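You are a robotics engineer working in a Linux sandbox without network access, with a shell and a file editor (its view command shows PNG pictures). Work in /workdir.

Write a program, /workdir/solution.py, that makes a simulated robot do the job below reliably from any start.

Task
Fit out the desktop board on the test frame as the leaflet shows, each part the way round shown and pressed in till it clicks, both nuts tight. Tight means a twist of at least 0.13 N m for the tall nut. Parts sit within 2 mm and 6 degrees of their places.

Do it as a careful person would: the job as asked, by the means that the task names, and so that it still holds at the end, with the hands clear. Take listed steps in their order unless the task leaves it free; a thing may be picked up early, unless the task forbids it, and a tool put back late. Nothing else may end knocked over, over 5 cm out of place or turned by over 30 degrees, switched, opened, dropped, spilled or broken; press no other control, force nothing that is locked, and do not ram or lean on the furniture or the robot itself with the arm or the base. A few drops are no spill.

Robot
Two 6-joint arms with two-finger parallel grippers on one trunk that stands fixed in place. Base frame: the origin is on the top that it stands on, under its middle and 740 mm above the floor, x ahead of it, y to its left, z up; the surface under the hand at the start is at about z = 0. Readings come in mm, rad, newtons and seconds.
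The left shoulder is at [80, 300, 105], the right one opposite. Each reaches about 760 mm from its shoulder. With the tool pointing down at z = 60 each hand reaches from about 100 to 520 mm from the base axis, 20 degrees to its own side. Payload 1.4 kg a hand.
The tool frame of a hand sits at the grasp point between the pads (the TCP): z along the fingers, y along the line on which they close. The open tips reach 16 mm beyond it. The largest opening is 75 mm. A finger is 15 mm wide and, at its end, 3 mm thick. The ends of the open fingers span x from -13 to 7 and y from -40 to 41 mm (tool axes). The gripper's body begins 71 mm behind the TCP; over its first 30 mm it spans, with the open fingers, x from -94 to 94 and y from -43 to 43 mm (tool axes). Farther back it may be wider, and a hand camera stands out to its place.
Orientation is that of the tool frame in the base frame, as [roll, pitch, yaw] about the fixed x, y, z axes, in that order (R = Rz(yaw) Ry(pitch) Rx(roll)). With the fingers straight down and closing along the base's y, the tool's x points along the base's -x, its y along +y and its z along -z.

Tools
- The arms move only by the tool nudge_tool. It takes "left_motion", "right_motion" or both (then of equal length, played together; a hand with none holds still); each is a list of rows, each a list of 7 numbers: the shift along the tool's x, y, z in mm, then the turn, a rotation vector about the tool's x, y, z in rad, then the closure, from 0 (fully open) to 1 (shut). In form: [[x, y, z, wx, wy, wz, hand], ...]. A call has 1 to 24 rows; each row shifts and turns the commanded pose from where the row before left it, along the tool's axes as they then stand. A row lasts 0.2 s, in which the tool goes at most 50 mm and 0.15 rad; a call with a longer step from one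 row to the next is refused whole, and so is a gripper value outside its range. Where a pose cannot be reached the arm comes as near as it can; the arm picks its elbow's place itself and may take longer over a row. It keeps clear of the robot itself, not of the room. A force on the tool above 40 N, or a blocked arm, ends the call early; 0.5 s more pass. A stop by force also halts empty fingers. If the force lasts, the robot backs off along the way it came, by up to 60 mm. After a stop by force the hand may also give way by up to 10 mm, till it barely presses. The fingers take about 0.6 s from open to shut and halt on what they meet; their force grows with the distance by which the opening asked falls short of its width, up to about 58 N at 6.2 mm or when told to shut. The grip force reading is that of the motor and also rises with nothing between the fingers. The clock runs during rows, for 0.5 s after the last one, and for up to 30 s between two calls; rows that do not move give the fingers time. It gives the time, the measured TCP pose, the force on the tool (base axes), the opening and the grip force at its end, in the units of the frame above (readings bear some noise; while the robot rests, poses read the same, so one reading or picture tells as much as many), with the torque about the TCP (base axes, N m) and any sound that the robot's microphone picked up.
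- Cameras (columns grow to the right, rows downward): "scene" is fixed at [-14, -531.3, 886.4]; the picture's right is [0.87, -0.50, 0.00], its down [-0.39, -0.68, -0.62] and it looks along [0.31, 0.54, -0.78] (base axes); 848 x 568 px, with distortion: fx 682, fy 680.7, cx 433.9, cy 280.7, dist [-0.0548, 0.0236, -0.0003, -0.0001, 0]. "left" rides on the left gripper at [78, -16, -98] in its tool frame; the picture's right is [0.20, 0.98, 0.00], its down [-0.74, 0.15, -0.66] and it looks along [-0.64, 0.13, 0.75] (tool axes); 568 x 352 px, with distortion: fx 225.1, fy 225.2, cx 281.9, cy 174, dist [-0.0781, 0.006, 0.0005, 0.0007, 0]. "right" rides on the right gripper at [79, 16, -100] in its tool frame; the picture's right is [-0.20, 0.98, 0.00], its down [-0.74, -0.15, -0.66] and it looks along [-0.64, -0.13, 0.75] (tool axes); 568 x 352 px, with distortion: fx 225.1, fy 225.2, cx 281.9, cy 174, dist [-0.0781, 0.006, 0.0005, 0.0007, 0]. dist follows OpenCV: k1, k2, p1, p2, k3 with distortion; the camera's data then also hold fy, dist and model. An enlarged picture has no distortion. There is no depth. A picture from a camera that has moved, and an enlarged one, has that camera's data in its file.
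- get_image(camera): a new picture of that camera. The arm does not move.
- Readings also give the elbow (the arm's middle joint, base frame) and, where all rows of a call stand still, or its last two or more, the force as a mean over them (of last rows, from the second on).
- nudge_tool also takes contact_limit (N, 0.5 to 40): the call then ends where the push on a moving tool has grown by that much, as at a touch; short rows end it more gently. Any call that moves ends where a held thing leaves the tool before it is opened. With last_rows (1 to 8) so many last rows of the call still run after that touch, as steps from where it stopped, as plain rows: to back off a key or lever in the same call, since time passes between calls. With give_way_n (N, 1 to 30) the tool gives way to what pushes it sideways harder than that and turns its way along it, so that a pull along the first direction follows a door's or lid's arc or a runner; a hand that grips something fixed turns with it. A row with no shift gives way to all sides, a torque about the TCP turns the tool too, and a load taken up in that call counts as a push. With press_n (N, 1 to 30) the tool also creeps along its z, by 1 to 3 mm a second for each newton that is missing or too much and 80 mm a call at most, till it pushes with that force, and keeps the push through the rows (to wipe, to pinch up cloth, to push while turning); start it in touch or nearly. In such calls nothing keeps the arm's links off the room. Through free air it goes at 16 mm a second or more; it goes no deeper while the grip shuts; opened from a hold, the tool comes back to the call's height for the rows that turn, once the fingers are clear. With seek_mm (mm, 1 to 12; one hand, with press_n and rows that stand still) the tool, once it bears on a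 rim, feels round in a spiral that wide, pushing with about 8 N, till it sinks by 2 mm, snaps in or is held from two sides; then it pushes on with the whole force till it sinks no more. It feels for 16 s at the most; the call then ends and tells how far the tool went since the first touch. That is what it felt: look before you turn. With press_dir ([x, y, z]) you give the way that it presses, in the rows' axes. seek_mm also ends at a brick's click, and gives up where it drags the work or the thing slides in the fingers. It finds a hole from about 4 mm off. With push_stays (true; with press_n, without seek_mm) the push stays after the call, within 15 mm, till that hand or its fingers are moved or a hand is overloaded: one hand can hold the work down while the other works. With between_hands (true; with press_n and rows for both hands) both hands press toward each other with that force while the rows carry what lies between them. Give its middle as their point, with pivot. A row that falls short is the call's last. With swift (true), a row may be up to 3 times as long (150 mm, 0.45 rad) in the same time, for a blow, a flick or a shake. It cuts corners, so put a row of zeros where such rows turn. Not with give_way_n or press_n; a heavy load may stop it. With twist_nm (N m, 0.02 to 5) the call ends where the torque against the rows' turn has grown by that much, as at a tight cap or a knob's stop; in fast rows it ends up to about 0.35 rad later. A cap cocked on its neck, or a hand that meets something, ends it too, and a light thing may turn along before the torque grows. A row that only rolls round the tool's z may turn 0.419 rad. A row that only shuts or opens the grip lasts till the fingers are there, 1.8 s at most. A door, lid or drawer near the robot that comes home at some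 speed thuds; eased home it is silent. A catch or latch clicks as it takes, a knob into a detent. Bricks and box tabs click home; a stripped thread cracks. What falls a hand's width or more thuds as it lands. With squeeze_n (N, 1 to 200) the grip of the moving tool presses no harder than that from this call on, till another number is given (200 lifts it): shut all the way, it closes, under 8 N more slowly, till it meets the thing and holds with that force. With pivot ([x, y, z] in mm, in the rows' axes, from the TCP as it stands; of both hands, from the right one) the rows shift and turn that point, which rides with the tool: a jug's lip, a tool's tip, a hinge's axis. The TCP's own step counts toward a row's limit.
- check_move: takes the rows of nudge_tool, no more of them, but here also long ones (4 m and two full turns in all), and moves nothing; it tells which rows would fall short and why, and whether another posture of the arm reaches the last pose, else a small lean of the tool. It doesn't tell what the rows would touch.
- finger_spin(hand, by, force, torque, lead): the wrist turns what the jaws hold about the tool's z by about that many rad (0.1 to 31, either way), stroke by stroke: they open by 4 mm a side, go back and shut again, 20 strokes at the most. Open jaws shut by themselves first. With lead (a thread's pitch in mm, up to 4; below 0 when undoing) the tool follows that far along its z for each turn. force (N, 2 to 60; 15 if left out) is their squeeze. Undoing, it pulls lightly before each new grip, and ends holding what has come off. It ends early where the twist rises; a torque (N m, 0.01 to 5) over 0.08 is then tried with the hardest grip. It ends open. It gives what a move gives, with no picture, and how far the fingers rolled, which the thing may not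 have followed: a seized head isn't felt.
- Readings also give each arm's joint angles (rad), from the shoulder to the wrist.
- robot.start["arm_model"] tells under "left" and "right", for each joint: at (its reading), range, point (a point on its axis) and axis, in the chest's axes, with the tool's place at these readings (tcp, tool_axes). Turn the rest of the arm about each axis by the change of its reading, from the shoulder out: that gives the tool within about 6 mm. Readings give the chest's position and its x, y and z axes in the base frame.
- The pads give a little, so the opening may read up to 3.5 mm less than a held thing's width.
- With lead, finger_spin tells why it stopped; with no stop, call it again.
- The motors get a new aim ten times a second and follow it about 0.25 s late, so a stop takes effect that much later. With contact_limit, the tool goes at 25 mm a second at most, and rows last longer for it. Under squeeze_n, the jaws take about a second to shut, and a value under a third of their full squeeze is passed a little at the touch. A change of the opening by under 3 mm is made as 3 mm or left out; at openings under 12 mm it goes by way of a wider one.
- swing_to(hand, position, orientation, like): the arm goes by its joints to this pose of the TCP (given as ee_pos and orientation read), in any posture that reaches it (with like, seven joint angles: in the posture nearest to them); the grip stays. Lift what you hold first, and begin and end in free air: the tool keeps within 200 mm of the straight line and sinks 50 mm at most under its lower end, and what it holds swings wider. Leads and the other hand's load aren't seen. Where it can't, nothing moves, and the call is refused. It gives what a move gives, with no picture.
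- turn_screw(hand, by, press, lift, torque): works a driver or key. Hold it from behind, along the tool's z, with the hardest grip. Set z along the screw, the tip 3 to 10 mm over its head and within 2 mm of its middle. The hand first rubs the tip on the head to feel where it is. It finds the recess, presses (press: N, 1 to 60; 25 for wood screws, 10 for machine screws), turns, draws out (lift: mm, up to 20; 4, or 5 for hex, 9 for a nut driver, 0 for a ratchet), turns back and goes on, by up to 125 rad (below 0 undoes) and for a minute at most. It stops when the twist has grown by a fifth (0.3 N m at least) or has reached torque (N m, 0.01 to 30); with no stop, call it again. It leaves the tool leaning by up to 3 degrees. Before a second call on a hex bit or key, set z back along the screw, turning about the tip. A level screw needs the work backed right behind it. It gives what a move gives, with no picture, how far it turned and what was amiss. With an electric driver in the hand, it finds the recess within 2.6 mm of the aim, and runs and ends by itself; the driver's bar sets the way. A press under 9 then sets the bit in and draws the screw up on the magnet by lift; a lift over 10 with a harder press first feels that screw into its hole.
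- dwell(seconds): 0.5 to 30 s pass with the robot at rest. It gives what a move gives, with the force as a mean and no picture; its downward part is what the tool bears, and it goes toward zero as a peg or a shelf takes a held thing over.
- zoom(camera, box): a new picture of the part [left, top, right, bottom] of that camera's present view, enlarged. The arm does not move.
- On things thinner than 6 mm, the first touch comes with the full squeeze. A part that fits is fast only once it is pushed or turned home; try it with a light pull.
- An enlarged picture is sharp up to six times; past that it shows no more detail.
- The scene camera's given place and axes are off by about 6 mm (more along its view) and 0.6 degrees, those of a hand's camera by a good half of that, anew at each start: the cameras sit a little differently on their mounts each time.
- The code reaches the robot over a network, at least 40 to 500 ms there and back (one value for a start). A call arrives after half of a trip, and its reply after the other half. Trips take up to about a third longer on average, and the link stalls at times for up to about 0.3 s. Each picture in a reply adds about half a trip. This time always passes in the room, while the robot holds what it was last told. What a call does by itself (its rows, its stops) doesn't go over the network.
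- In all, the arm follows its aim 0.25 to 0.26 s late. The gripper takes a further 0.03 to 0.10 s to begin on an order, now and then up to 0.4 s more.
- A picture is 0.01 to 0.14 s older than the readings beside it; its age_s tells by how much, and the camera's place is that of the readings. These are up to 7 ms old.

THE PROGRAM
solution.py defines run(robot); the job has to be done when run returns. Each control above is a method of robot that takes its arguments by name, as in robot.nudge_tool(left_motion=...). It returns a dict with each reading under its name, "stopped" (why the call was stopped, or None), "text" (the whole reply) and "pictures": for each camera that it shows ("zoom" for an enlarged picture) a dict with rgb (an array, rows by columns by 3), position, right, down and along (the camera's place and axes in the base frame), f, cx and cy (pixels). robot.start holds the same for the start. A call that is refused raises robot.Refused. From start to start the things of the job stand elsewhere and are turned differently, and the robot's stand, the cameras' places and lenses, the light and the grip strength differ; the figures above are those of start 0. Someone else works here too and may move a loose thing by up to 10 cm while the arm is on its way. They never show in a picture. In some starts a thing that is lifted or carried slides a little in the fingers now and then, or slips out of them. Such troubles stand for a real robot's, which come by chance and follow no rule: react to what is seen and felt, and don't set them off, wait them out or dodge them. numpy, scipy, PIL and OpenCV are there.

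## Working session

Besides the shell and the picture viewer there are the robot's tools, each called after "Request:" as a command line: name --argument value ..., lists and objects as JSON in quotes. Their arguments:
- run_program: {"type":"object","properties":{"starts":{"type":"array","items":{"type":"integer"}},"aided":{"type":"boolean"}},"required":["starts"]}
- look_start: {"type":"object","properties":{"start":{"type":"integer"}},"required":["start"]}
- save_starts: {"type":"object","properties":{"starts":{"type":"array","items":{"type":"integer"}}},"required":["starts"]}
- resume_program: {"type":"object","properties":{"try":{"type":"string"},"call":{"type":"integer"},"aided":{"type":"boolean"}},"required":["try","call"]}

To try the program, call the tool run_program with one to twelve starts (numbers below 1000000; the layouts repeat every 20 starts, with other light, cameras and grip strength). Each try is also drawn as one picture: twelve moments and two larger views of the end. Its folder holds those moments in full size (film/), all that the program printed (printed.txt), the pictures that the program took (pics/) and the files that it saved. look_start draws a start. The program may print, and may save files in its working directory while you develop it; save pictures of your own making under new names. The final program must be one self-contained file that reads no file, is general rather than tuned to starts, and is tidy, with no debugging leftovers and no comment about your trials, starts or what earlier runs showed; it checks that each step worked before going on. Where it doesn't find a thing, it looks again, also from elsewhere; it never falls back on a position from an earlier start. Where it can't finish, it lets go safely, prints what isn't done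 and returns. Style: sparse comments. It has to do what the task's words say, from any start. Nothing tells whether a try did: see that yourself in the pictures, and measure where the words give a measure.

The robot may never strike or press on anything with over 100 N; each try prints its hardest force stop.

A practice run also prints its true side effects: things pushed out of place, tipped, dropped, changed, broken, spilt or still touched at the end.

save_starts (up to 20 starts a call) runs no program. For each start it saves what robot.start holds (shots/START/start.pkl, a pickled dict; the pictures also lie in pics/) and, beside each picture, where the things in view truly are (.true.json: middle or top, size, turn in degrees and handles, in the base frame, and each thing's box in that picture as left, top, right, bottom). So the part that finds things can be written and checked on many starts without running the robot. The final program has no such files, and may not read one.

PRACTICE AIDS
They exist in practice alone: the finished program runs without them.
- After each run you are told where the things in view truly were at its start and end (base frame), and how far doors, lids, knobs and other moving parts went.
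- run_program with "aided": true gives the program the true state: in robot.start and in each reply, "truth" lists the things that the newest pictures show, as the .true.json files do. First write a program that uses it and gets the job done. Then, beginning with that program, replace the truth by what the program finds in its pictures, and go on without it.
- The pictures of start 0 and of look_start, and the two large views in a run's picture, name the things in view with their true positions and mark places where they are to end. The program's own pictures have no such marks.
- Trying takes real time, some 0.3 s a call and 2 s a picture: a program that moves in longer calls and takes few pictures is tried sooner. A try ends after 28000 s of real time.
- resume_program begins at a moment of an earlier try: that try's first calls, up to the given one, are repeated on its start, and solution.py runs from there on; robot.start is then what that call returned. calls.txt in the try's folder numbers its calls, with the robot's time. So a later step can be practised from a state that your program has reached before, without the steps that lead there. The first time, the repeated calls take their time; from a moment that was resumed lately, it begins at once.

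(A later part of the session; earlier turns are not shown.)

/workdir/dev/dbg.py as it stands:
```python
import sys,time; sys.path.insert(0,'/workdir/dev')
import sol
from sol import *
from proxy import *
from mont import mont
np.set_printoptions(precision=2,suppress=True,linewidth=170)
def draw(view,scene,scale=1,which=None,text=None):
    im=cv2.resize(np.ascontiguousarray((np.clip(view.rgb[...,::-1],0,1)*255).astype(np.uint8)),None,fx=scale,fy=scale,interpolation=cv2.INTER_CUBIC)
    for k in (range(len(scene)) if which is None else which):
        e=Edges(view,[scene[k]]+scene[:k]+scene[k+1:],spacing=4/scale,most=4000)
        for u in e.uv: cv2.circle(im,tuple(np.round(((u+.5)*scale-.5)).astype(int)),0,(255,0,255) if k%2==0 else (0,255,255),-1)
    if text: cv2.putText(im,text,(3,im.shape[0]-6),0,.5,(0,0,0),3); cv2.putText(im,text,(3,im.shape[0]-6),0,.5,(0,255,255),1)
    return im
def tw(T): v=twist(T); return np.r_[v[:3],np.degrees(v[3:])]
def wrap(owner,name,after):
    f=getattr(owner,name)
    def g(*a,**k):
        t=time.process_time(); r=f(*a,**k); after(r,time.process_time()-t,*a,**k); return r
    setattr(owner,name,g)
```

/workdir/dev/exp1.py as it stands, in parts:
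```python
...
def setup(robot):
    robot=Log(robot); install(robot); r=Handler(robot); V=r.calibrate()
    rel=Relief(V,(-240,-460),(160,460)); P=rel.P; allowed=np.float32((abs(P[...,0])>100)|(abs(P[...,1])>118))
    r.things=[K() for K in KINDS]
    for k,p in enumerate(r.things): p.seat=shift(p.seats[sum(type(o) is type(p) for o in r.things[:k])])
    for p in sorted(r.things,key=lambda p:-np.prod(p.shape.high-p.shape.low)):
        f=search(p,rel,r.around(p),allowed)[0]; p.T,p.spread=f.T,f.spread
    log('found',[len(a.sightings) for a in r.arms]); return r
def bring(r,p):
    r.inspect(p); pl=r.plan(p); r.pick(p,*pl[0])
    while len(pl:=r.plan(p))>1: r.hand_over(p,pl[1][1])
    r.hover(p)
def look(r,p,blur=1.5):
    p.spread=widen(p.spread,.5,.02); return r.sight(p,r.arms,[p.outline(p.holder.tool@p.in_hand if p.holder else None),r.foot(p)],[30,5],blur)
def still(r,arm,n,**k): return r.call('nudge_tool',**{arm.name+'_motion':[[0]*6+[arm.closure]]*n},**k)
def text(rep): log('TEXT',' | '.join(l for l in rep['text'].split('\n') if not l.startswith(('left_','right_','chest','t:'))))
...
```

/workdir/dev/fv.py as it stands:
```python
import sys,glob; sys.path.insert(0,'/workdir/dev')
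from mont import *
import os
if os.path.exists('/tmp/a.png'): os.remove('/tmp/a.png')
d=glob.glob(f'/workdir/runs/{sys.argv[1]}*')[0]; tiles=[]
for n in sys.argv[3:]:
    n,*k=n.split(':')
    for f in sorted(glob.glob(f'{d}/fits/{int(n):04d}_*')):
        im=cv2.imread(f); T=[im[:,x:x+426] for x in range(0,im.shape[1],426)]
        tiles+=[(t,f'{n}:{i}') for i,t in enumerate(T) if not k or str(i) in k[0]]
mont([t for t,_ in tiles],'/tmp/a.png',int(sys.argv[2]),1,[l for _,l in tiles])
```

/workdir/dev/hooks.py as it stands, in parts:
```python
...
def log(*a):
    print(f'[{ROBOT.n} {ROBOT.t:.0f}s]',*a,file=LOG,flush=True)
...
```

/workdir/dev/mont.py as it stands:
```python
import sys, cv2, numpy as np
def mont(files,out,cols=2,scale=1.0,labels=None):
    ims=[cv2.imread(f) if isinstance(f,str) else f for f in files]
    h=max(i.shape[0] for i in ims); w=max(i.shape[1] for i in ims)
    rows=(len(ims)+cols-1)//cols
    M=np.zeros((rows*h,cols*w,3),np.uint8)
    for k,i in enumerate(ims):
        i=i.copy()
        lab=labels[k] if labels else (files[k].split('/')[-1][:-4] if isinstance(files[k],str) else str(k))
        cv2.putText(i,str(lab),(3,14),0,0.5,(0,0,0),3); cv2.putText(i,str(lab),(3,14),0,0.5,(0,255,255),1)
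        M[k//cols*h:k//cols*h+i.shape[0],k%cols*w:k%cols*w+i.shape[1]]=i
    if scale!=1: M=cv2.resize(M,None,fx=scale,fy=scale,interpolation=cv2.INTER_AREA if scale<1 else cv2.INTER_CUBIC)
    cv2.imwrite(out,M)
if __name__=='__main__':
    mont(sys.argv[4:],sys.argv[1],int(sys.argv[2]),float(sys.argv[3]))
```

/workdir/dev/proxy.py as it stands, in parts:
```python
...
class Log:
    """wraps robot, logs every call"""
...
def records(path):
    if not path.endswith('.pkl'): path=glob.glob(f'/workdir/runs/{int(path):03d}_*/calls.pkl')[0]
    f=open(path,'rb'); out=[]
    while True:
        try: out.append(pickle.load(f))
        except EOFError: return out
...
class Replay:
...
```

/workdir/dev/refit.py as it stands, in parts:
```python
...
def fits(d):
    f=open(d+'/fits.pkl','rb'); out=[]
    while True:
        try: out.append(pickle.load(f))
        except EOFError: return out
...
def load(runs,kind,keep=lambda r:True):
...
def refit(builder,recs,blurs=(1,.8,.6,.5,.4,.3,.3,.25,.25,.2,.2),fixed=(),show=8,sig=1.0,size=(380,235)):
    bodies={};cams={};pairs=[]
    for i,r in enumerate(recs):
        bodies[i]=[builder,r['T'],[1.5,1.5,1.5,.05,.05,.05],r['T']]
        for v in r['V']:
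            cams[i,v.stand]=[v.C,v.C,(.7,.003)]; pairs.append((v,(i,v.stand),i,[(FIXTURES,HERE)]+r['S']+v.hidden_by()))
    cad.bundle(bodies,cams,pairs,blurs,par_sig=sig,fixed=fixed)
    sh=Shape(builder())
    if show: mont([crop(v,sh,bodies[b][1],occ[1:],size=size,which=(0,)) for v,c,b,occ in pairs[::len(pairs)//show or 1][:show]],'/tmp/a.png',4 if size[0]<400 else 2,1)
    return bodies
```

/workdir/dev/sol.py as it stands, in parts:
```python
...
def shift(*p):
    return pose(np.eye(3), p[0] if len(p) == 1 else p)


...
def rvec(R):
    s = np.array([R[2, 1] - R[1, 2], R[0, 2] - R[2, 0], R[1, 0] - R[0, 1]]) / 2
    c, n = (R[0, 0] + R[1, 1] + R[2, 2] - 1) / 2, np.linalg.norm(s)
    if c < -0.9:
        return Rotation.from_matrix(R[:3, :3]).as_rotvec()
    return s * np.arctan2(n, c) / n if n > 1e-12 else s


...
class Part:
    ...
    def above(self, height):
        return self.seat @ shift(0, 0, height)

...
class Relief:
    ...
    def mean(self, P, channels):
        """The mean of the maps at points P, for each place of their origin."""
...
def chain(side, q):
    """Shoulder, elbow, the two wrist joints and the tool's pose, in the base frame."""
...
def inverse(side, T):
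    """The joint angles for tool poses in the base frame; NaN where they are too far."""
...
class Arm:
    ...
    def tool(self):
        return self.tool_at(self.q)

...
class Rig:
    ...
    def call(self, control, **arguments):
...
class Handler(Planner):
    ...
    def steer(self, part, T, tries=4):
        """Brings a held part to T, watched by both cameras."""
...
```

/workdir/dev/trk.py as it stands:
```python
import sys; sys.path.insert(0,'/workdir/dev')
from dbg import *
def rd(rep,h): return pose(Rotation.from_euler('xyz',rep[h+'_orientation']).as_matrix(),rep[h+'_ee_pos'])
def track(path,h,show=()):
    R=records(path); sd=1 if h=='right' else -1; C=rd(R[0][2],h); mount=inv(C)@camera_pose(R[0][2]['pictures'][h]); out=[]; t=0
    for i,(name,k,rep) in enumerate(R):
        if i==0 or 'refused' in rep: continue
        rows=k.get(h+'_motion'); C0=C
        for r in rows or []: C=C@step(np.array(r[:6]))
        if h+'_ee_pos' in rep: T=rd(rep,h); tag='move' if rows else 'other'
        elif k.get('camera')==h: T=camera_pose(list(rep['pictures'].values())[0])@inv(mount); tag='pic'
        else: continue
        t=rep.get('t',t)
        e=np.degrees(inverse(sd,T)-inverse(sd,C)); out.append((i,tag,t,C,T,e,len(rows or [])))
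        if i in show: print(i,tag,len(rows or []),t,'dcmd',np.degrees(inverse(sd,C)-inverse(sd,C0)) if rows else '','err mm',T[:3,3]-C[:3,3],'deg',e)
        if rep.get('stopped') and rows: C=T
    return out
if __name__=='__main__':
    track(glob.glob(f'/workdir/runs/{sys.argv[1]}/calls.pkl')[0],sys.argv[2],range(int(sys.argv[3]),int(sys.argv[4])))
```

```bash
cd /workdir && cat > /tmp/f.py <<'E'
import sys; sys.path.insert(0,'/workdir/dev')
from trk import *
from refit import fits
for s,rng in ((0,(77,114)),(1,(80,112))):
  d=f'/workdir/runs/011_start{s}'; o=track(d+'/calls.pkl','left'); R=records(d+'/calls.pkl')
  X=[]
  for r in fits(d):
    if rng[0]<=r['n']<=rng[1]:
        v=r['views'][0]; i=[k for k,a in enumerate(o) if a[0]==v['n']][0]; tool=v['C']@v['own'][1]
        j=o[i-1][0]; raw=chain(-1,np.delete(R[j][2]['left_joint angles'],2))[-1]
        X.append([tool[:3,3],o[i][4][:3,3],o[i-1][4][:3,3],raw[:3,3],o[i][3][:3,3]])
  X=np.array(X)
  for k,n in enumerate(('pic','ee','joints','cmd')): D=X[:,k+1]-X[:,0]; print(s,n,D.std(0),(D-D.mean(0)).round(1).T.tolist() if n in('cmd',) else '')
E
python3 /tmp/f.py
```

```text
0 pic [0.42 0.42 0.3 ] 
0 ee [0.41 0.35 0.26] 
0 joints [0.61 0.66 0.32] 
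0 cmd [0.6  1.04 1.09] [[0.2, 0.3, 0.9, -0.7, -0.8, -0.2, -0.5, 0.7], [-1.8, -0.7, -0.9, 0.0, 0.4, 0.5, 1.4, 1.2], [-0.6, 0.3, 2.6, 0.2, -0.7, 0.2, -1.1, -0.9]]
1 pic [0.64 0.33 0.51] 
1 ee [0.63 0.43 0.46] 
1 joints [0.58 0.35 0.59] 
1 cmd [0.67 0.99 1.91] [[1.2, 0.3, -0.8, -0.0, -0.2, 0.3, -0.8], [0.9, 1.1, 1.1, -0.3, -0.5, -1.8, -0.4], [-0.7, -2.1, -1.7, 2.2, 1.5, 2.7, -1.8]]
```

Request:
run_program --starts '[0,1,2]'

```text
start 0: the program ran to its end; ended at 320 s after 171 calls; force stops 0; side effects: none; picture: runs/013_start0/film.png
truly, at the start (base frame, mm): desktop processor middle [260.0, 175.0, 18.0], turned -90.0 degrees; finned cooler middle [437.0, 224.0, 25.0], turned -105.0 degrees; tall nut middle [234.0, 278.0, 15.0], turned 146.0 degrees; tall nut middle [206.0, 213.0, 14.0], turned 144.0 degrees; cooler fan middle [417.0, 329.0, 16.0], turned 103.0 degrees; red memory stick middle [370.0, 250.0, 24.0], turned -90.0 degrees; red memory stick middle [320.0, 250.0, 24.0], turned -90.0 degrees; graphics card middle [298.0, -214.0, 18.0], turned -90.0 degrees; red test card middle [413.0, -250.0, 36.0], turned -90.0 degrees; power module middle [439.0, -353.0, 14.0], turned -85.0 degrees; beeper middle [387.0, -282.0, 14.0], turned -78.0 degrees; yellow boot stick middle [285.0, -315.0, 32.0], turned -90.0 degrees; rumpled work t-shirt middle [592.0, -207.0, 44.0], its own corners (two of the hem, then the upper outer ends) [[498.0, -215.0, 3.0], [602.0, -189.0, 2.0], [511.0, -336.0, 12.0], [523.0, -148.0, 1.0]], the middle of its top edge [702.0, -239.0, 5.0], 12% lying open; desktop leaflet middle [625.0, 147.0, 133.0], turned -89.0 degrees; folded work t-shirt middle [394.0, -589.0, 29.0], turned -89.0 degrees; folded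 work t-shirt middle [411.0, -584.0, 9.0], turned -91.0 degrees
truly, at the end (base frame, mm): desktop processor middle [260.0, 175.0, 18.0], turned -90.0 degrees; finned cooler middle [437.0, 224.0, 25.0], turned -105.0 degrees; tall nut middle [234.0, 278.0, 15.0], turned 146.0 degrees; tall nut middle [206.0, 213.0, 14.0], turned 144.0 degrees; cooler fan middle [417.0, 329.0, 16.0], turned 103.0 degrees; red memory stick middle [370.0, 250.0, 24.0], turned -90.0 degrees; red memory stick middle [320.0, 250.0, 24.0], turned -90.0 degrees; graphics card middle [298.0, -214.0, 18.0], turned -90.0 degrees; red test card middle [413.0, -250.0, 36.0], turned -90.0 degrees; power module middle [439.0, -353.0, 14.0], turned -85.0 degrees; beeper middle [387.0, -282.0, 14.0], turned -78.0 degrees; yellow boot stick middle [285.0, -315.0, 32.0], turned -90.0 degrees; test frame middle [355.0, 0.0, 29.0], turned -90.0 degrees; green work board middle [345.0, 0.0, 11.0], turned -90.0 degrees; rumpled work t-shirt middle [592.0, -207.0, 44.0], its own corners (two of the hem, then the upper outer ends) [[498.0, -215.0, 3.0], [602.0, -189.0, 2.0], [511.0, -336.0, 12.0], [523.0, -148.0, 1.0]], the middle of its top edge [702.0, -239.0, 5.0], 12% lying open; desktop leaflet middle [625.0, 147.0, 133.0], turned -89.0 degrees

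start 1: the program ran to its end; ended at 289 s after 171 calls; force stops 0; side effects: none; picture: runs/013_start1/film.png
truly, at the start (base frame, mm): desktop processor middle [260.0, 75.0, 18.0], turned -90.0 degrees; finned cooler middle [440.0, 100.0, 25.0], turned -90.0 degrees; tall nut middle [220.0, 311.0, 7.0], turned -54.0 degrees; tall nut middle [188.0, 219.0, 7.0], turned 172.0 degrees; cooler fan middle [444.0, 190.0, 16.0], turned -177.0 degrees; red memory stick middle [370.0, 150.0, 24.0], turned -90.0 degrees; red memory stick middle [320.0, 150.0, 24.0], turned -90.0 degrees; graphics card middle [209.0, -41.0, 16.0], turned -80.0 degrees; red test card middle [413.0, -350.0, 36.0], turned -90.0 degrees; power module middle [190.0, -359.0, 11.0], turned -180.0 degrees; beeper middle [317.0, -293.0, 14.0], turned 85.0 degrees; yellow boot stick middle [285.0, -415.0, 32.0], turned -90.0 degrees; rumpled work t-shirt middle [592.0, -307.0, 44.0], its own corners (two of the hem, then the upper outer ends) [[498.0, -315.0, 3.0], [602.0, -289.0, 2.0], [511.0, -436.0, 12.0], [523.0, -248.0, 1.0]], the middle of its top edge [702.0, -339.0, 5.0], 12% lying open; test frame middle [355.0, -100.0, 29.0], turned -90.0 degrees; green work board middle [345.0, -100.0, 11.0], turned -90.0 degrees; desktop leaflet middle [625.0, 140.0, 133.0], turned -87.0 degrees
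truly, at the end (base frame, mm): desktop processor middle [260.0, 75.0, 18.0], turned -90.0 degrees; finned cooler middle [440.0, 100.0, 25.0], turned -90.0 degrees; tall nut middle [220.0, 311.0, 7.0], turned -54.0 degrees; tall nut middle [188.0, 219.0, 7.0], turned 172.0 degrees; cooler fan middle [444.0, 190.0, 16.0], turned -177.0 degrees; red memory stick middle [370.0, 150.0, 24.0], turned -90.0 degrees; red memory stick middle [320.0, 150.0, 24.0], turned -90.0 degrees; graphics card middle [209.0, -41.0, 16.0], turned -80.0 degrees; red test card middle [413.0, -350.0, 36.0], turned -90.0 degrees; power module middle [190.0, -359.0, 11.0], turned -180.0 degrees; beeper middle [317.0, -293.0, 14.0], turned 85.0 degrees; yellow boot stick middle [285.0, -415.0, 32.0], turned -90.0 degrees; test frame middle [355.0, -100.0, 29.0], turned -90.0 degrees; green work board middle [345.0, -100.0, 11.0], turned -90.0 degrees; rumpled work t-shirt middle [592.0, -307.0, 44.0], its own corners (two of the hem, then the upper outer ends) [[498.0, -315.0, 3.0], [602.0, -289.0, 2.0], [511.0, -436.0, 12.0], [523.0, -248.0, 1.0]], the middle of its top edge [702.0, -339.0, 5.0], 12% lying open; desktop leaflet middle [625.0, 140.0, 133.0], turned -87.0 degrees

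start 2: the program ran to its end; ended at 430 s after 401 calls; force stops 0; side effects: none; picture: runs/013_start2/film.png
truly, at the start (base frame, mm): desktop processor middle [260.0, 75.0, 18.0], turned -90.0 degrees; finned cooler middle [448.0, 117.0, 25.0], turned 152.0 degrees; tall nut middle [229.0, 280.0, 13.0], turned 157.0 degrees; tall nut middle [199.0, 205.0, 12.0], turned -168.0 degrees; cooler fan middle [440.0, 215.0, 16.0], turned -90.0 degrees; red memory stick middle [370.0, 150.0, 24.0], turned -90.0 degrees; red memory stick middle [320.0, 150.0, 24.0], turned -90.0 degrees; graphics card middle [252.0, -286.0, 16.0], turned -179.0 degrees; red test card middle [413.0, -350.0, 36.0], turned -90.0 degrees; power module middle [202.0, -447.0, 13.0], turned 180.0 degrees; beeper middle [452.0, -382.0, 14.0], turned 36.0 degrees; yellow boot stick middle [285.0, -415.0, 32.0], turned -90.0 degrees; rumpled work t-shirt middle [592.0, -307.0, 44.0], its own corners (two of the hem, then the upper outer ends) [[498.0, -315.0, 3.0], [602.0, -289.0, 2.0], [511.0, -436.0, 12.0], [523.0, -248.0, 1.0]], the middle of its top edge [702.0, -339.0, 5.0], 12% lying open; test frame middle [355.0, -100.0, 29.0], turned -90.0 degrees; green work board middle [345.0, -100.0, 11.0], turned -90.0 degrees; desktop leaflet middle [631.0, 71.0, 133.0], turned -91.0 degrees
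truly, at the end (base frame, mm): desktop processor middle [260.0, 75.0, 18.0], turned -90.0 degrees; finned cooler middle [448.0, 117.0, 25.0], turned 152.0 degrees; tall nut middle [229.0, 280.0, 13.0], turned 157.0 degrees; tall nut middle [199.0, 205.0, 12.0], turned -168.0 degrees; cooler fan middle [440.0, 215.0, 16.0], turned -90.0 degrees; red memory stick middle [370.0, 150.0, 24.0], turned -90.0 degrees; red memory stick middle [320.0, 150.0, 24.0], turned -90.0 degrees; graphics card middle [252.0, -286.0, 16.0], turned -179.0 degrees; red test card middle [413.0, -350.0, 36.0], turned -90.0 degrees; power module middle [202.0, -447.0, 13.0], turned 180.0 degrees; beeper middle [452.0, -382.0, 14.0], turned 36.0 degrees; yellow boot stick middle [285.0, -415.0, 32.0], turned -90.0 degrees; test frame middle [355.0, -100.0, 29.0], turned -90.0 degrees; green work board middle [345.0, -100.0, 11.0], turned -90.0 degrees; rumpled work t-shirt middle [592.0, -307.0, 44.0], its own corners (two of the hem, then the upper outer ends) [[498.0, -315.0, 3.0], [602.0, -289.0, 2.0], [511.0, -436.0, 12.0], [523.0, -248.0, 1.0]], the middle of its top edge [702.0, -339.0, 5.0], 12% lying open; desktop leaflet middle [631.0, 71.0, 133.0], turned -91.0 degrees
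```

```bash
cd /workdir && cat > /tmp/f.py <<'E'
import sys; sys.path.insert(0,'/workdir/dev')
from trk import *
for s in (0,1):
    o=pickle.load(open(f'/workdir/runs/013_start{s}/out.pkl','rb'))
    for tag in 'off plain slow6 slow16 dith.5 dith1 dith1x16 circle down'.split():
        D=np.array([np.r_[T[:3,3]-C[:3,3],np.degrees(rvec(T@inv(C)))] for t,C,T,q in o if t==tag]); print(s,f'{tag:9}',D.mean(0),D.std(0))
o=pickle.load(open(f'/workdir/runs/013_start2/out.pkl','rb'))
c=np.degrees([inverse(-1,C) for t,C,T,q in o]); m=np.degrees([(inverse(-1,T)+q)/2 for t,C,T,q in o]); e=m-c; d=np.diff(c,axis=0); a=np.diff(m,axis=0)
print('e',e.mean(0),e.std(0),'d',d.std(0))
import matplotlib; matplotlib.use('Agg'); import matplotlib.pyplot as plt
f,ax=plt.subplots(5,1,figsize=(13,9))
for j in range(5): ax[j].plot(c[:130,j]+e[:,j].mean(),'.-'); ax[j].plot(m[:130,j],'.-')
plt.tight_layout(); plt.savefig('/tmp/a.png',dpi=90)
E
python3 /tmp/f.py
```

```text
0 off       [-1.33 -0.99 -0.91  0.11 -0.14 -0.03] [0.87 1.11 1.04 0.18 0.19 0.18]
0 plain     [-0.87 -0.58 -0.89  0.06 -0.18 -0.11] [1.17 0.73 1.42 0.26 0.15 0.13]
0 slow6     [-1.05 -0.53 -1.28  0.11 -0.1  -0.16] [0.89 1.04 1.19 0.2  0.23 0.13]
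0 slow16    [-1.29 -0.81 -1.21  0.12 -0.09 -0.12] [0.3  0.87 1.08 0.23 0.14 0.16]
0 dith.5    [-1.17 -0.82 -0.8   0.09 -0.06 -0.  ] [0.7  1.23 0.69 0.12 0.14 0.12]
0 dith1     [-1.3  -1.21 -0.87  0.1  -0.14 -0.09] [0.7  1.04 0.77 0.11 0.1  0.16]
0 dith1x16  [-1.37 -0.74 -1.35  0.16 -0.15 -0.08] [0.73 1.01 0.72 0.08 0.09 0.13]
0 circle    [-0.98 -1.37 -0.67  0.05 -0.25 -0.03] [0.73 1.07 0.52 0.1  0.09 0.14]
0 down      [-1.56 -0.67 -0.75  0.25 -0.02 -0.09] [0.81 0.91 0.65 0.12 0.09 0.18]
1 off       [2.02 0.54 2.75 0.08 0.11 0.05] [1.11 1.16 2.01 0.27 0.21 0.19]
1 plain     [1.82 0.69 2.27 0.15 0.16 0.03] [1.32 1.02 2.63 0.31 0.18 0.18]
1 slow6     [1.77 0.53 2.55 0.11 0.15 0.08] [0.85 0.97 1.96 0.17 0.23 0.16]
1 slow16    [ 2.28  0.2   2.92 -0.01  0.05  0.04] [0.73 1.32 1.98 0.23 0.2  0.13]
1 dith.5    [ 2.34  0.14  3.64  0.   -0.    0.09] [0.97 0.99 1.37 0.16 0.07 0.12]
1 dith1     [2.1  0.5  2.59 0.15 0.09 0.04] [1.19 1.22 1.61 0.11 0.07 0.08]
1 dith1x16  [2.15 0.47 2.66 0.06 0.08 0.04] [0.93 1.19 1.83 0.17 0.19 0.08]
1 circle    [2.11 0.54 2.76 0.11 0.13 0.04] [0.83 1.19 1.95 0.28 0.14 0.11]
1 down      [1.61 1.2  2.2  0.4  0.36 0.12] [1.03 1.09 1.51 0.13 0.07 0.18]
e [-0.01 -0.24  0.47 -0.36 -0.07 -0.  ] [0.07 0.18 0.22 0.18 0.1  0.17] d [0.2  0.31 0.58 0.33 0.   0.2 ]Traceback (most recent call last):
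  File "/tmp/f.py", line 10, in <module>
    import matplotlib; matplotlib.use('Agg'); import matplotlib.pyplot as plt
    ^^^^^^^^^^^^^^^^^
ModuleNotFoundError: No module named 'matplotlib'
```

View /tmp/a.png

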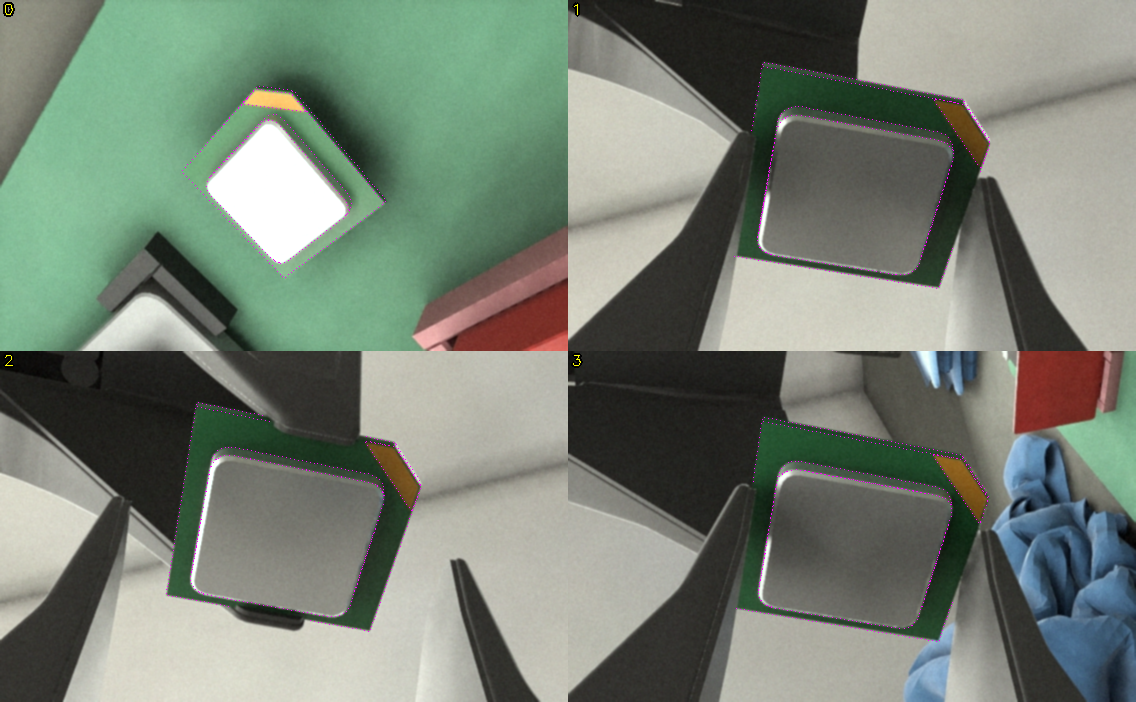

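```bash
cd /workdir && cat >> dev/dbg.py <<'E'
def plot(panels,W=1300,H=170,out='/tmp/a.png'):
    """panels: list of list of (x,y,line)"""
    ims=[]; cols=[(200,60,0),(0,100,240),(0,160,0),(160,0,160)]
    for P in panels:
        im=np.full((H,W,3),255,np.uint8); X=np.concatenate([p[0] for p in P]); Y=np.concatenate([p[1] for p in P])
        for (x,y,line),c in zip(P,cols):
            uv=np.int32(np.c_[50+(np.array(x)-X.min())/np.ptp(X)*(W-60),H-8-(np.array(y)-Y.min())/max(np.ptp(Y),1e-9)*(H-16)])
            if line: cv2.polylines(im,[uv],False,c,1,cv2.LINE_AA)
            for u in uv: cv2.circle(im,tuple(map(int,u)),2,c,-1)
        for v,y in((Y.max(),14),(Y.min(),H-4)): cv2.putText(im,f'{v:.2f}',(0,y),0,.4,(0,0,0))
        im[-1]=0; ims.append(im)
    cv2.imwrite(out,np.vstack(ims))
E
cat > /tmp/f.py <<'E'
import sys; sys.path.insert(0,'/workdir/dev')
from trk import *
o=pickle.load(open(f'/workdir/runs/013_start2/out.pkl','rb'))
c=np.degrees([inverse(-1,C) for t,C,T,q in o]); m=np.degrees([(inverse(-1,T)+q)/2 for t,C,T,q in o]); e=m-c
x=np.arange(120)
plot([[(x,c[x,j]+e[:,j].mean(),1),(x,m[x,j],1)] for j in (0,1,2,3,5)])
E
rm /tmp/a.png; python3 /tmp/f.py
```

```text
(no output)
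```

View /tmp/a.png

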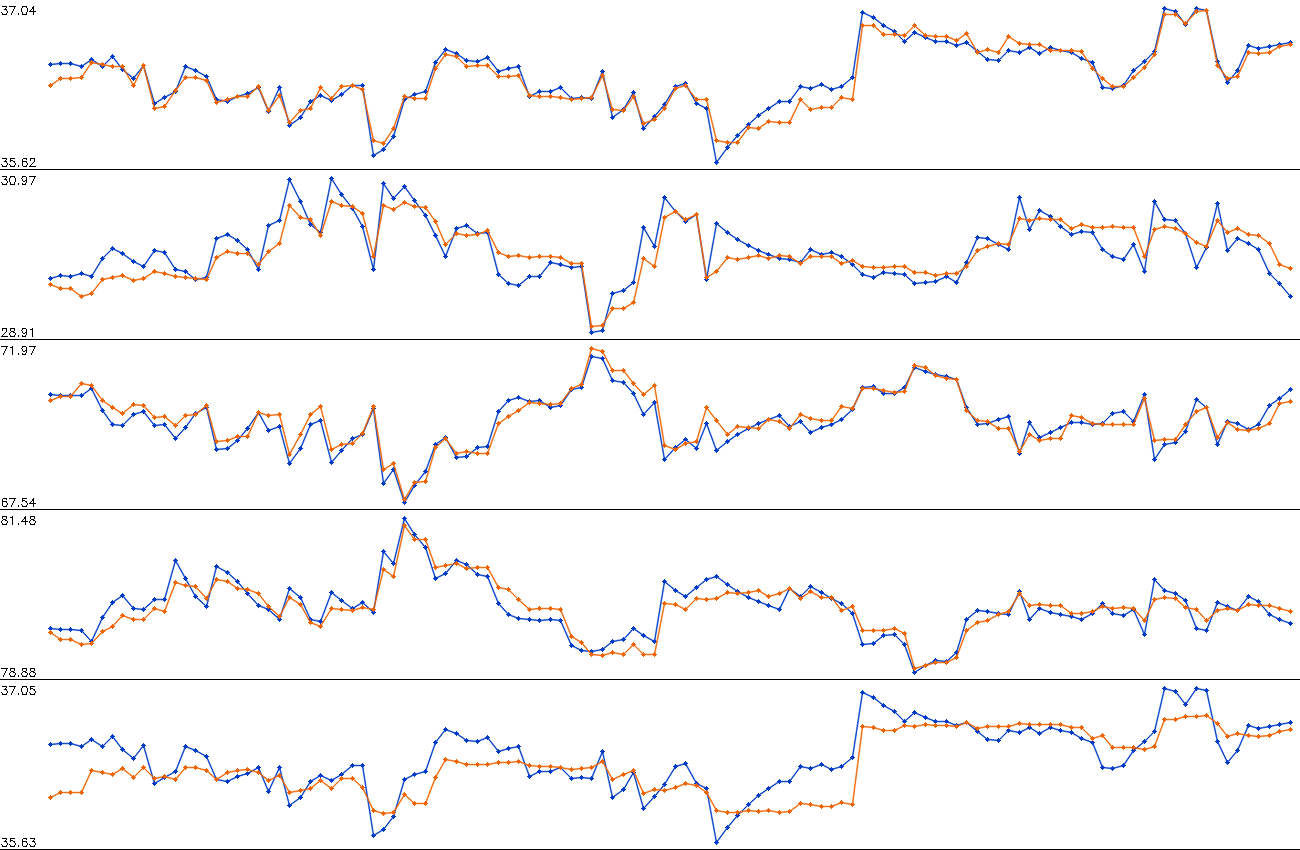

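```bash
cd /workdir && cat > /tmp/f.py <<'E'
import sys; sys.path.insert(0,'/workdir/dev')
from trk import *
P=[]
for s in (0,1):
    o=pickle.load(open(f'/workdir/runs/013_start{s}/out.pkl','rb'))
    D=np.array([T[:3,3]-C[:3,3] for t,C,T,q in o]); x=np.arange(len(o)); k=np.array([t[:4] in('dith','circ') for t,*_ in o])
    P+=[[(x,D[:,j],1),(x[k],D[k,j],0)] for j in range(3)]
    # regress on last move direction
    c=np.degrees([inverse(-1,C) for t,C,T,q in o]); m=np.degrees([(inverse(-1,T)+q)/2 for t,C,T,q in o]); e=m-c; d=np.diff(c,axis=0)
    i=np.array([t in('off','plain') for t,*_ in o[1:]])
    for j in range(6):
        A=np.c_[np.tanh(d[i,j]/.3),d[i,j],e[:-1][i,j],np.ones(i.sum())]; w,*_=np.linalg.lstsq(A,e[1:][i,j],rcond=None); print(s,j,w,e[1:][i,j].std().round(2),(e[1:][i,j]-A@w).std().round(2))
plot(P,H=130)
E
rm /tmp/a.png; python3 /tmp/f.py
```

```text
0 0 [-0.08  0.02  0.9   0.03] 0.18 0.08
0 1 [-0.26  0.01  0.56 -0.1 ] 0.29 0.13
0 2 [-0.1  -0.03  0.84  0.1 ] 0.43 0.22
0 3 [-0.16 -0.04  0.79 -0.09] 0.33 0.16
0 4 [ 0.   -0.    0.98  0.01] 0.13 0.03
0 5 [-0.25 -0.08  0.71  0.06] 0.24 0.09
1 0 [-0.09 -0.02  0.96 -0.01] 0.16 0.06
1 1 [-0.21  0.04  0.68  0.28] 0.41 0.26
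1 2 [-0.07  0.06  0.88 -0.22] 0.89 0.48
1 3 [-0.24  0.04  0.84  0.21] 0.61 0.29
1 4 [-0.06 -0.54  0.95 -0.  ] 0.12 0.03
1 5 [-0.26 -0.16  0.88 -0.02] 0.25 0.07
```

View /tmp/a.png

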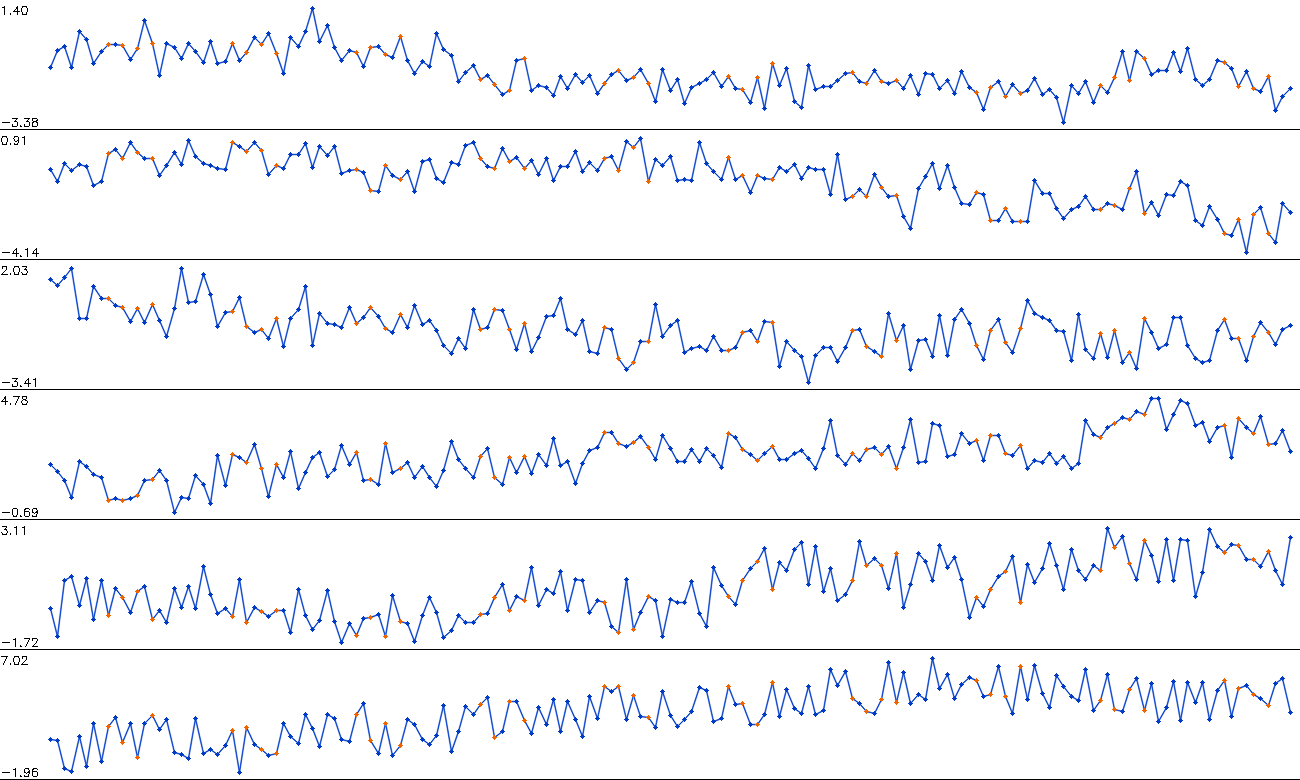

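```bash
cd /workdir && cat > /tmp/f.py <<'E'
import sys; sys.path.insert(0,'/workdir/dev')
from trk import *
for s in (0,1):
    o=pickle.load(open(f'/workdir/runs/013_start{s}/out.pkl','rb'))
    D=np.array([(T[:3,3]+chain(-1,q)[-1][:3,3])/2-C[:3,3] for t,C,T,q in o]); x=np.arange(len(o)); tags=np.array([t for t,*_ in o])
    W=np.exp(-.5*((x[:,None]-x)/6.)**2); np.fill_diagonal(W,0); Rr=D-W@D/W.sum(1,keepdims=True)
    d=np.diff([C[:3,3] for t,C,T,q in o],axis=0,prepend=np.zeros((1,3)))
    for tag in 'off plain slow6 slow16 dith.5 dith1 dith1x16 circle down'.split():
        k=np.flatnonzero(tags==tag); print(s,f'{tag:9}',Rr[k].mean(0),Rr[k].std(0),'corr',np.array([np.corrcoef(Rr[k,j],np.sign(d[k,j])+1e-3*np.random.rand(len(k)))[0,1] for j in range(3)]),'change',(D[k]-D[k-1]).mean(0),(D[k]-D[k-1]).std(0))
o=pickle.load(open(f'/workdir/runs/013_start2/out.pkl','rb'))
c=np.array([C[:3,3] for t,C,T,q in o]); m=np.array([(T[:3,3]+chain(-1,q)[-1][:3,3])/2 for t,C,T,q in o]); d=np.diff(c,axis=0); a=np.diff(m,axis=0)
for j in range(3):
  for lo,hi in((0,.3),(.3,1),(1,2),(2,9)):
    k=np.flatnonzero((abs(d[:,j])>lo)&(abs(d[:,j])<hi)); k=k[k>3]; A=np.c_[d[k,j],d[k-1,j]-a[k-1,j],d[k-2,j]-a[k-2,j]]; w=np.linalg.lstsq(A,a[k,j],rcond=None)[0]; print(j,lo,len(k),w,(a[k,j]-A@w).std().round(2),(a[k,j]-d[k,j]).std().round(2))
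E
python3 /tmp/f.py
```

```text
0 off       [-0.06 -0.09  0.04] [0.58 0.66 0.88] corr [-0.19 -0.28 -0.03] change [-0.06 -0.13  0.06] [0.71 0.65 0.95]
0 plain     [ 0.28  0.27 -0.1 ] [0.65 0.6  1.04] corr [-0.36 -0.18 -0.22] change [ 0.32  0.2  -0.83] [0.81 0.72 1.02]
0 slow6     [ 0.14  0.36 -0.4 ] [0.44 0.61 0.89] corr [-0.65 -0.47 -0.33] change [ 0.29  0.26 -0.51] [0.83 0.84 1.03]
0 slow16    [-0.06  0.04 -0.31] [0.42 0.61 0.71] corr [-0.84  0.2   0.15] change [ 0.    0.01 -0.37] [0.55 0.84 0.96]
0 dith.5    [0.1  0.09 0.11] [0.29 0.48 0.48] corr [-0.19 -0.05 -0.34] change [ 0.16  0.38 -0.  ] [0.45 0.63 0.74]
0 dith1     [-0.04 -0.26  0.2 ] [0.22 0.41 0.57] corr [ 0.14  0.15 -0.  ] change [ 0.14 -0.27  0.17] [0.48 0.53 0.96]
0 dith1x16  [-0.03  0.19 -0.41] [0.32 0.21 0.41] corr [-0.59  0.24  0.12] change [-0.16  0.27 -0.11] [0.7  0.74 0.7 ]
0 circle    [ 0.36 -0.34  0.33] [0.45 0.22 0.4 ] corr [ 0.58 -0.11 -0.17] change [ 0.09 -0.43  0.59] [0.87 0.72 0.94]
0 down      [-0.22  0.4   0.35] [0.22 0.15 0.44] corr [ 0.13 -0.71  0.16] change [-0.38  0.53  0.39] [0.56 0.73 0.78]
1 off       [-0.    0.01  0.  ] [0.68 0.82 1.41] corr [-0.29 -0.03  0.08] change [0.01 0.04 0.  ] [0.69 0.95 1.76]
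1 plain     [-0.13  0.2  -0.32] [0.8 0.6 1.5] corr [0.02 0.13 0.34] change [-0.09  0.05  0.01] [0.84 1.26 2.03]
1 slow6     [-0.15  0.04 -0.04] [0.76 1.03 1.25] corr [-0.02 -0.14 -0.29] change [-0.17 -0.12 -0.11] [1.   1.46 2.12]
1 slow16    [ 0.32 -0.34  0.32] [0.62 0.79 1.22] corr [-0.13  0.37  0.35] change [ 0.39 -0.35  0.48] [1.26 1.32 2.28]
1 dith.5    [ 0.35 -0.37  0.88] [0.51 0.3  0.72] corr [-0.43 -0.32 -0.4 ] change [ 0.5 -0.1  1. ] [0.7  0.66 1.31]
1 dith1     [ 0.05 -0.04 -0.15] [0.49 0.61 1.15] corr [-0.07  0.11 -0.46] change [ 0.09 -0.18 -0.49] [0.91 0.73 2.24]
1 dith1x16  [ 0.04 -0.1  -0.09] [0.42 0.5  1.04] corr [0.46 0.37 0.2 ] change [ 0.02 -0.49  0.44] [0.86 0.82 1.78]
1 circle    [ 0.   -0.06 -0.05] [0.43 0.66 1.35] corr [0.06 0.18 0.15] change [ 0.09 -0.14  0.07] [0.86 1.28 2.13]
1 down      [-0.53  0.62 -0.75] [0.48 0.42 0.45] corr [-0.3   0.11 -0.34] change [-0.84  1.24 -1.22] [0.79 0.47 1.22]
0 0 123 [0.53 0.26 0.14] 0.38 0.42
0 0.3 156 [0.73 0.31 0.15] 0.5 0.56
0 1 68 [0.96 0.45 0.46] 0.5 0.58
0 2 49 [ 0.93  0.34 -0.08] 0.6 0.64
1 0 153 [0.72 0.23 0.13] 0.39 0.42
1 0.3 131 [0.69 0.28 0.08] 0.47 0.52
1 1 67 [0.8  0.61 0.26] 0.45 0.63
1 2 45 [0.86 0.29 0.16] 0.52 0.71
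2 0 146 [0.56 0.26 0.11] 0.53 0.56
2 0.3 158 [0.83 0.15 0.14] 0.61 0.63
2 1 60 [0.94 0.59 0.28] 0.79 0.9
2 2 32 [0.92 0.59 0.34] 0.96 1.05
```

```bash
cd /workdir && python3 dev/fv.py 011_start1 3 116:023 126:023 131:023 137:023; grep -h -A12 '"red memory stick"' shots/1/pics/*scene*.true.json | head -30 | tr -d ' \n'; python3 -c "
import json,glob
j=json.load(open(glob.glob('/workdir/shots/1/pics/*scene*.true.json')[0])); print(j.keys()); print([t for t in j['things'] if 'memory' in t['name'] or 'frame' in t['name']])"; ls runs/011_start1
```

```text
{"time_s":0.0,"things":[{"name":"desktopprocessor","centre":[260.0,75.0,18.0],"size":[38.0,38.0,4.0],"yaw":-90.0,"tilt":0,"foot_top_z":[16.0,20.0],"box":[405,233,429,253]},{"name":"finnedcooler","centre":[440.0,100.0,25.0],"size":[94.0,54.0,34.0],"yaw":-90.0,"tilt":0,"foot_top_z":[8.0,42.0],"box":[461,178,498,216]},{"name":"tallnut","centre":[220.0,311.0,7.0],"size":[17.0,17.0,44.0],"yaw":-54.0,"tilt":85,"foot_top_z":[-6.0,20.0],"box":[332,180,345,197]},{"name":"tallnut","centre":[188.0,219.0,7.0],"size":[17.0,17.0,44.0],"yaw":172.0,"tilt":85,"foot_top_z":[-6.0,20.0],"box":[338,208,356,227]},{"name":"coolerfan","centre":[444.0,190.0,16.0],"size":[50.0,50.0,15.0],"yaw":-177.0,"tilt":0,"foot_top_z":[8.0,23.0],"box":[439,162,471,188]},{"name":"redmemorystick","centre":[370.0,150.0,24.0],"size":[133.0,7.0,32.0],"yaw":-90.0,"tilt":0,"foot_top_z":[8.0,40.0],"box":[420,174,458,216]},{"name":"redmemorystick","centre":[320.0,150.0,24.0],"size":[133.0,7.0,32.0],"yaw":-90.0,"tilt":0,"foot_top_z":[8.0,40.0],"box":[401,182,438,227]},{"name":"graphicscard","centre":[209.0,-41.0,16.0],"size":[17.0,141.0,68.0],"yaw":-80.0,"tilt":90,"foot_top_z":[7.0,25.0],"box":[389,262,467,327]},{"name":"redtestcard","centre":[413.0,-350.0,36.0],"size":[8.0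,56.0,56.0],"yaw":-90.0,"tilt":4,"foot_top_z":[8.0,64.0],"box":[618,332,650,362]},{"name":"powermodule","centre":[190.0,-359.0,11.0],"size":[11.0,52.0,38.0],"yaw":-180.0,"tilt":89,"foot_top_z":[0.0,21.0],"box":[517,414,556,453]},{"name":"beeper","centre":[317.0,-293.0,14.0],"size":[12.0,12.0,23.0],"yaw":85.0,"tilt":90,"foot_top_z":[7.0,21.0],"box":[561,355,574,366]},{"name":"yellowbootstick","centre":[285.0,-415.0,32.0],"size":[18.0,9.0,48.0],"yaw":-90.0,"tilt":0,"foot_top_z":[8.0,56.0],"box":[601,411,618,430]},{"name":"rumpledworkt-shirt","centre":[592.0,-307.0,44.0],"corners":[[502.0,-236.0,3.0],[527.0,-455.0,7.0],[677.0,-408.0,2.0],[655.0,-232.0,61.0]],"top_z":144.0,"own_corners":[[498.0,-315.0,3.0],[602.0,-289.0,2.0],[511.0,-436.0,12.0],[523.0,-248.0,1.0]],"lies_open":0.12,"neck":[702.0,-339.0,5.0],"box":[615,222,746,367]},{"name":"testframe","centre":[355.0,-100.0,29.0],"size":[236.0,200.0,42.0],"yaw":-90.0,"tilt":0,"foot_top_z":[8.0,50.0],"box":[432,219,528,330]},{"name":"greenworkboard","centre":[345.0,-100.0,11.0],"size":[760.0,280.0,22.0],"yaw":-90.0,"tilt":0,"foot_top_z":[0.0,22.0],"box":[342,150,714,492]},{"name":"desktopleaflet","centre":[625.0,140.0,133.0],"size":[420.0,193.0,265.0],"yaw":-87.0,"tilt":0,"foot_top_z":[0.0,265.0],"box":[440,6,656,212]}]}dict_keys(['time_s', 'things'])
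[{'name': 'red memory stick', 'centre': [370.0, 150.0, 24.0], 'size': [133.0, 7.0, 32.0], 'yaw': -90.0, 'tilt': 0, 'foot_top_z': [8.0, 40.0], 'box': [420, 174, 458, 216]}, {'name': 'red memory stick', 'centre': [320.0, 150.0, 24.0], 'size': [133.0, 7.0, 32.0], 'yaw': -90.0, 'tilt': 0, 'foot_top_z': [8.0, 40.0], 'box': [401, 182, 438, 227]}, {'name': 'test frame', 'centre': [355.0, -100.0, 29.0], 'size': [236.0, 200.0, 42.0], 'yaw': -90.0, 'tilt': 0, 'foot_top_z': [8.0, 50.0], 'box': [432, 219, 528, 330]}]
calls.pkl
calls.txt
film
film.png
fits
fits.pkl
log.txt
pics
printed.txt
solution.py
```

View /tmp/a.png

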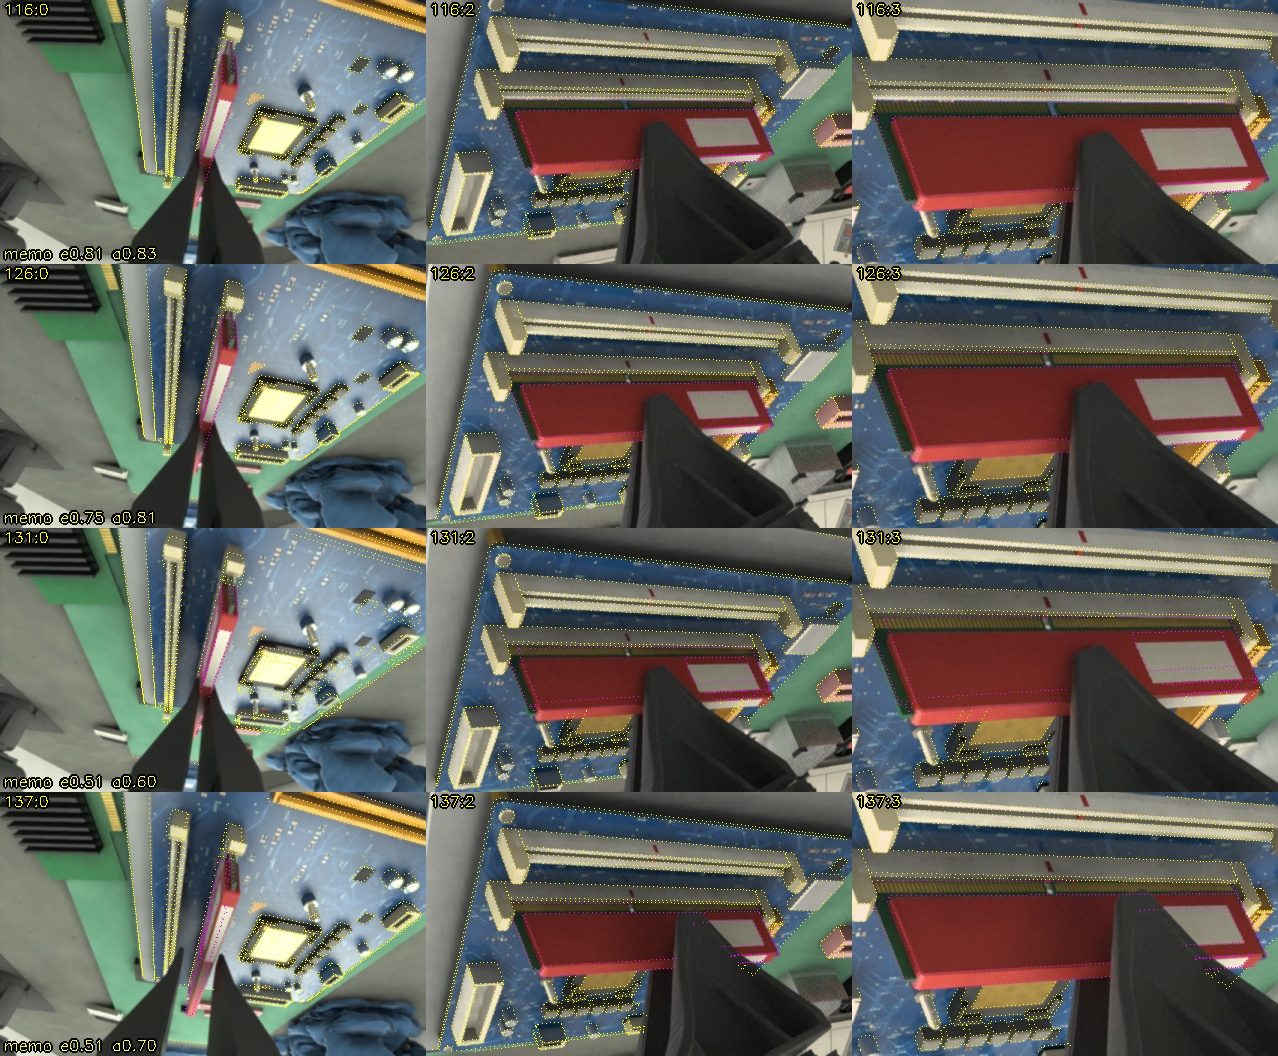

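```bash
cd /workdir && sed -n '120,134p' runs/011_start1/calls.txt | cut -c1-150; cat >> dev/proxy.py <<'E'
class Hybrid:
    """replays a log up to a call, then goes live"""
    def __init__(s,robot,path,upto):
        s.old=Replay(path); s.live=Log(robot); s.upto=upto; s.start=s.old.start; s.Refused=robot.Refused; s.old.Refused=robot.Refused
    n=property(lambda s:s.old.n+s.live.n); t=property(lambda s:s.live.t or s.old.t)
    def __getattr__(s,name): return getattr(s.old if s.old.n<s.upto else s.live,name)
E
cat > dev/exp3.py <<'E'
from exp1 import *
import exp1
def run(robot):
    exp1.Log=lambda r:Hybrid(r,'/workdir/runs/011_start1/calls.pkl',126)
    r=setup(robot); p=[t for t in r.things if 'memory' in t.name][0]
    bring(r,p); arm=p.holder; r.steer(p,p.above(p.entry+1.5),3)
    r.line(arm,p.above(1)@p.grip.G,2,1,contact_limit=10); look(r,p)
    d=[float(x) for x in arm.tool[:3,:3].T@-EZ]
    for n in (8,16): still(r,arm,6,press_n=n,press_dir=d); look(r,p)
    log('LIVE')
    def lk():
        arm.fix=shift(0,0,p.T[2,3]-(arm.tool@p.in_hand)[2,3])@arm.fix; look(r,p,3)
    text(still(r,arm,20,press_n=30,press_dir=d)); lk()
    for k in range(3):
        rep=r.call('nudge_tool',left_motion=[[*(1.5*np.array(d)),0,0,0,1]]*8); text(rep); lk()
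        if rep['stopped']: break
    r.line(arm,p.T@p.grip.G,3,2); lk()
E
cat > solution.py <<'E'
import sys,os; sys.path.insert(0,'/workdir/dev')
from exp3 import run
E
```

```text
120 159.3 s zoom
121 159.6 s zoom
122 162.1 s nudge_tool
123 162.2 s zoom
124 162.5 s zoom
125 162.7 s zoom
126 162.9 s zoom
127 165.3 s nudge_tool
128 165.5 s zoom
129 165.7 s zoom
130 165.9 s zoom
131 166.1 s zoom
132 167.7 s nudge_tool
133 169.1 s nudge_tool
134 169.3 s zoom
```

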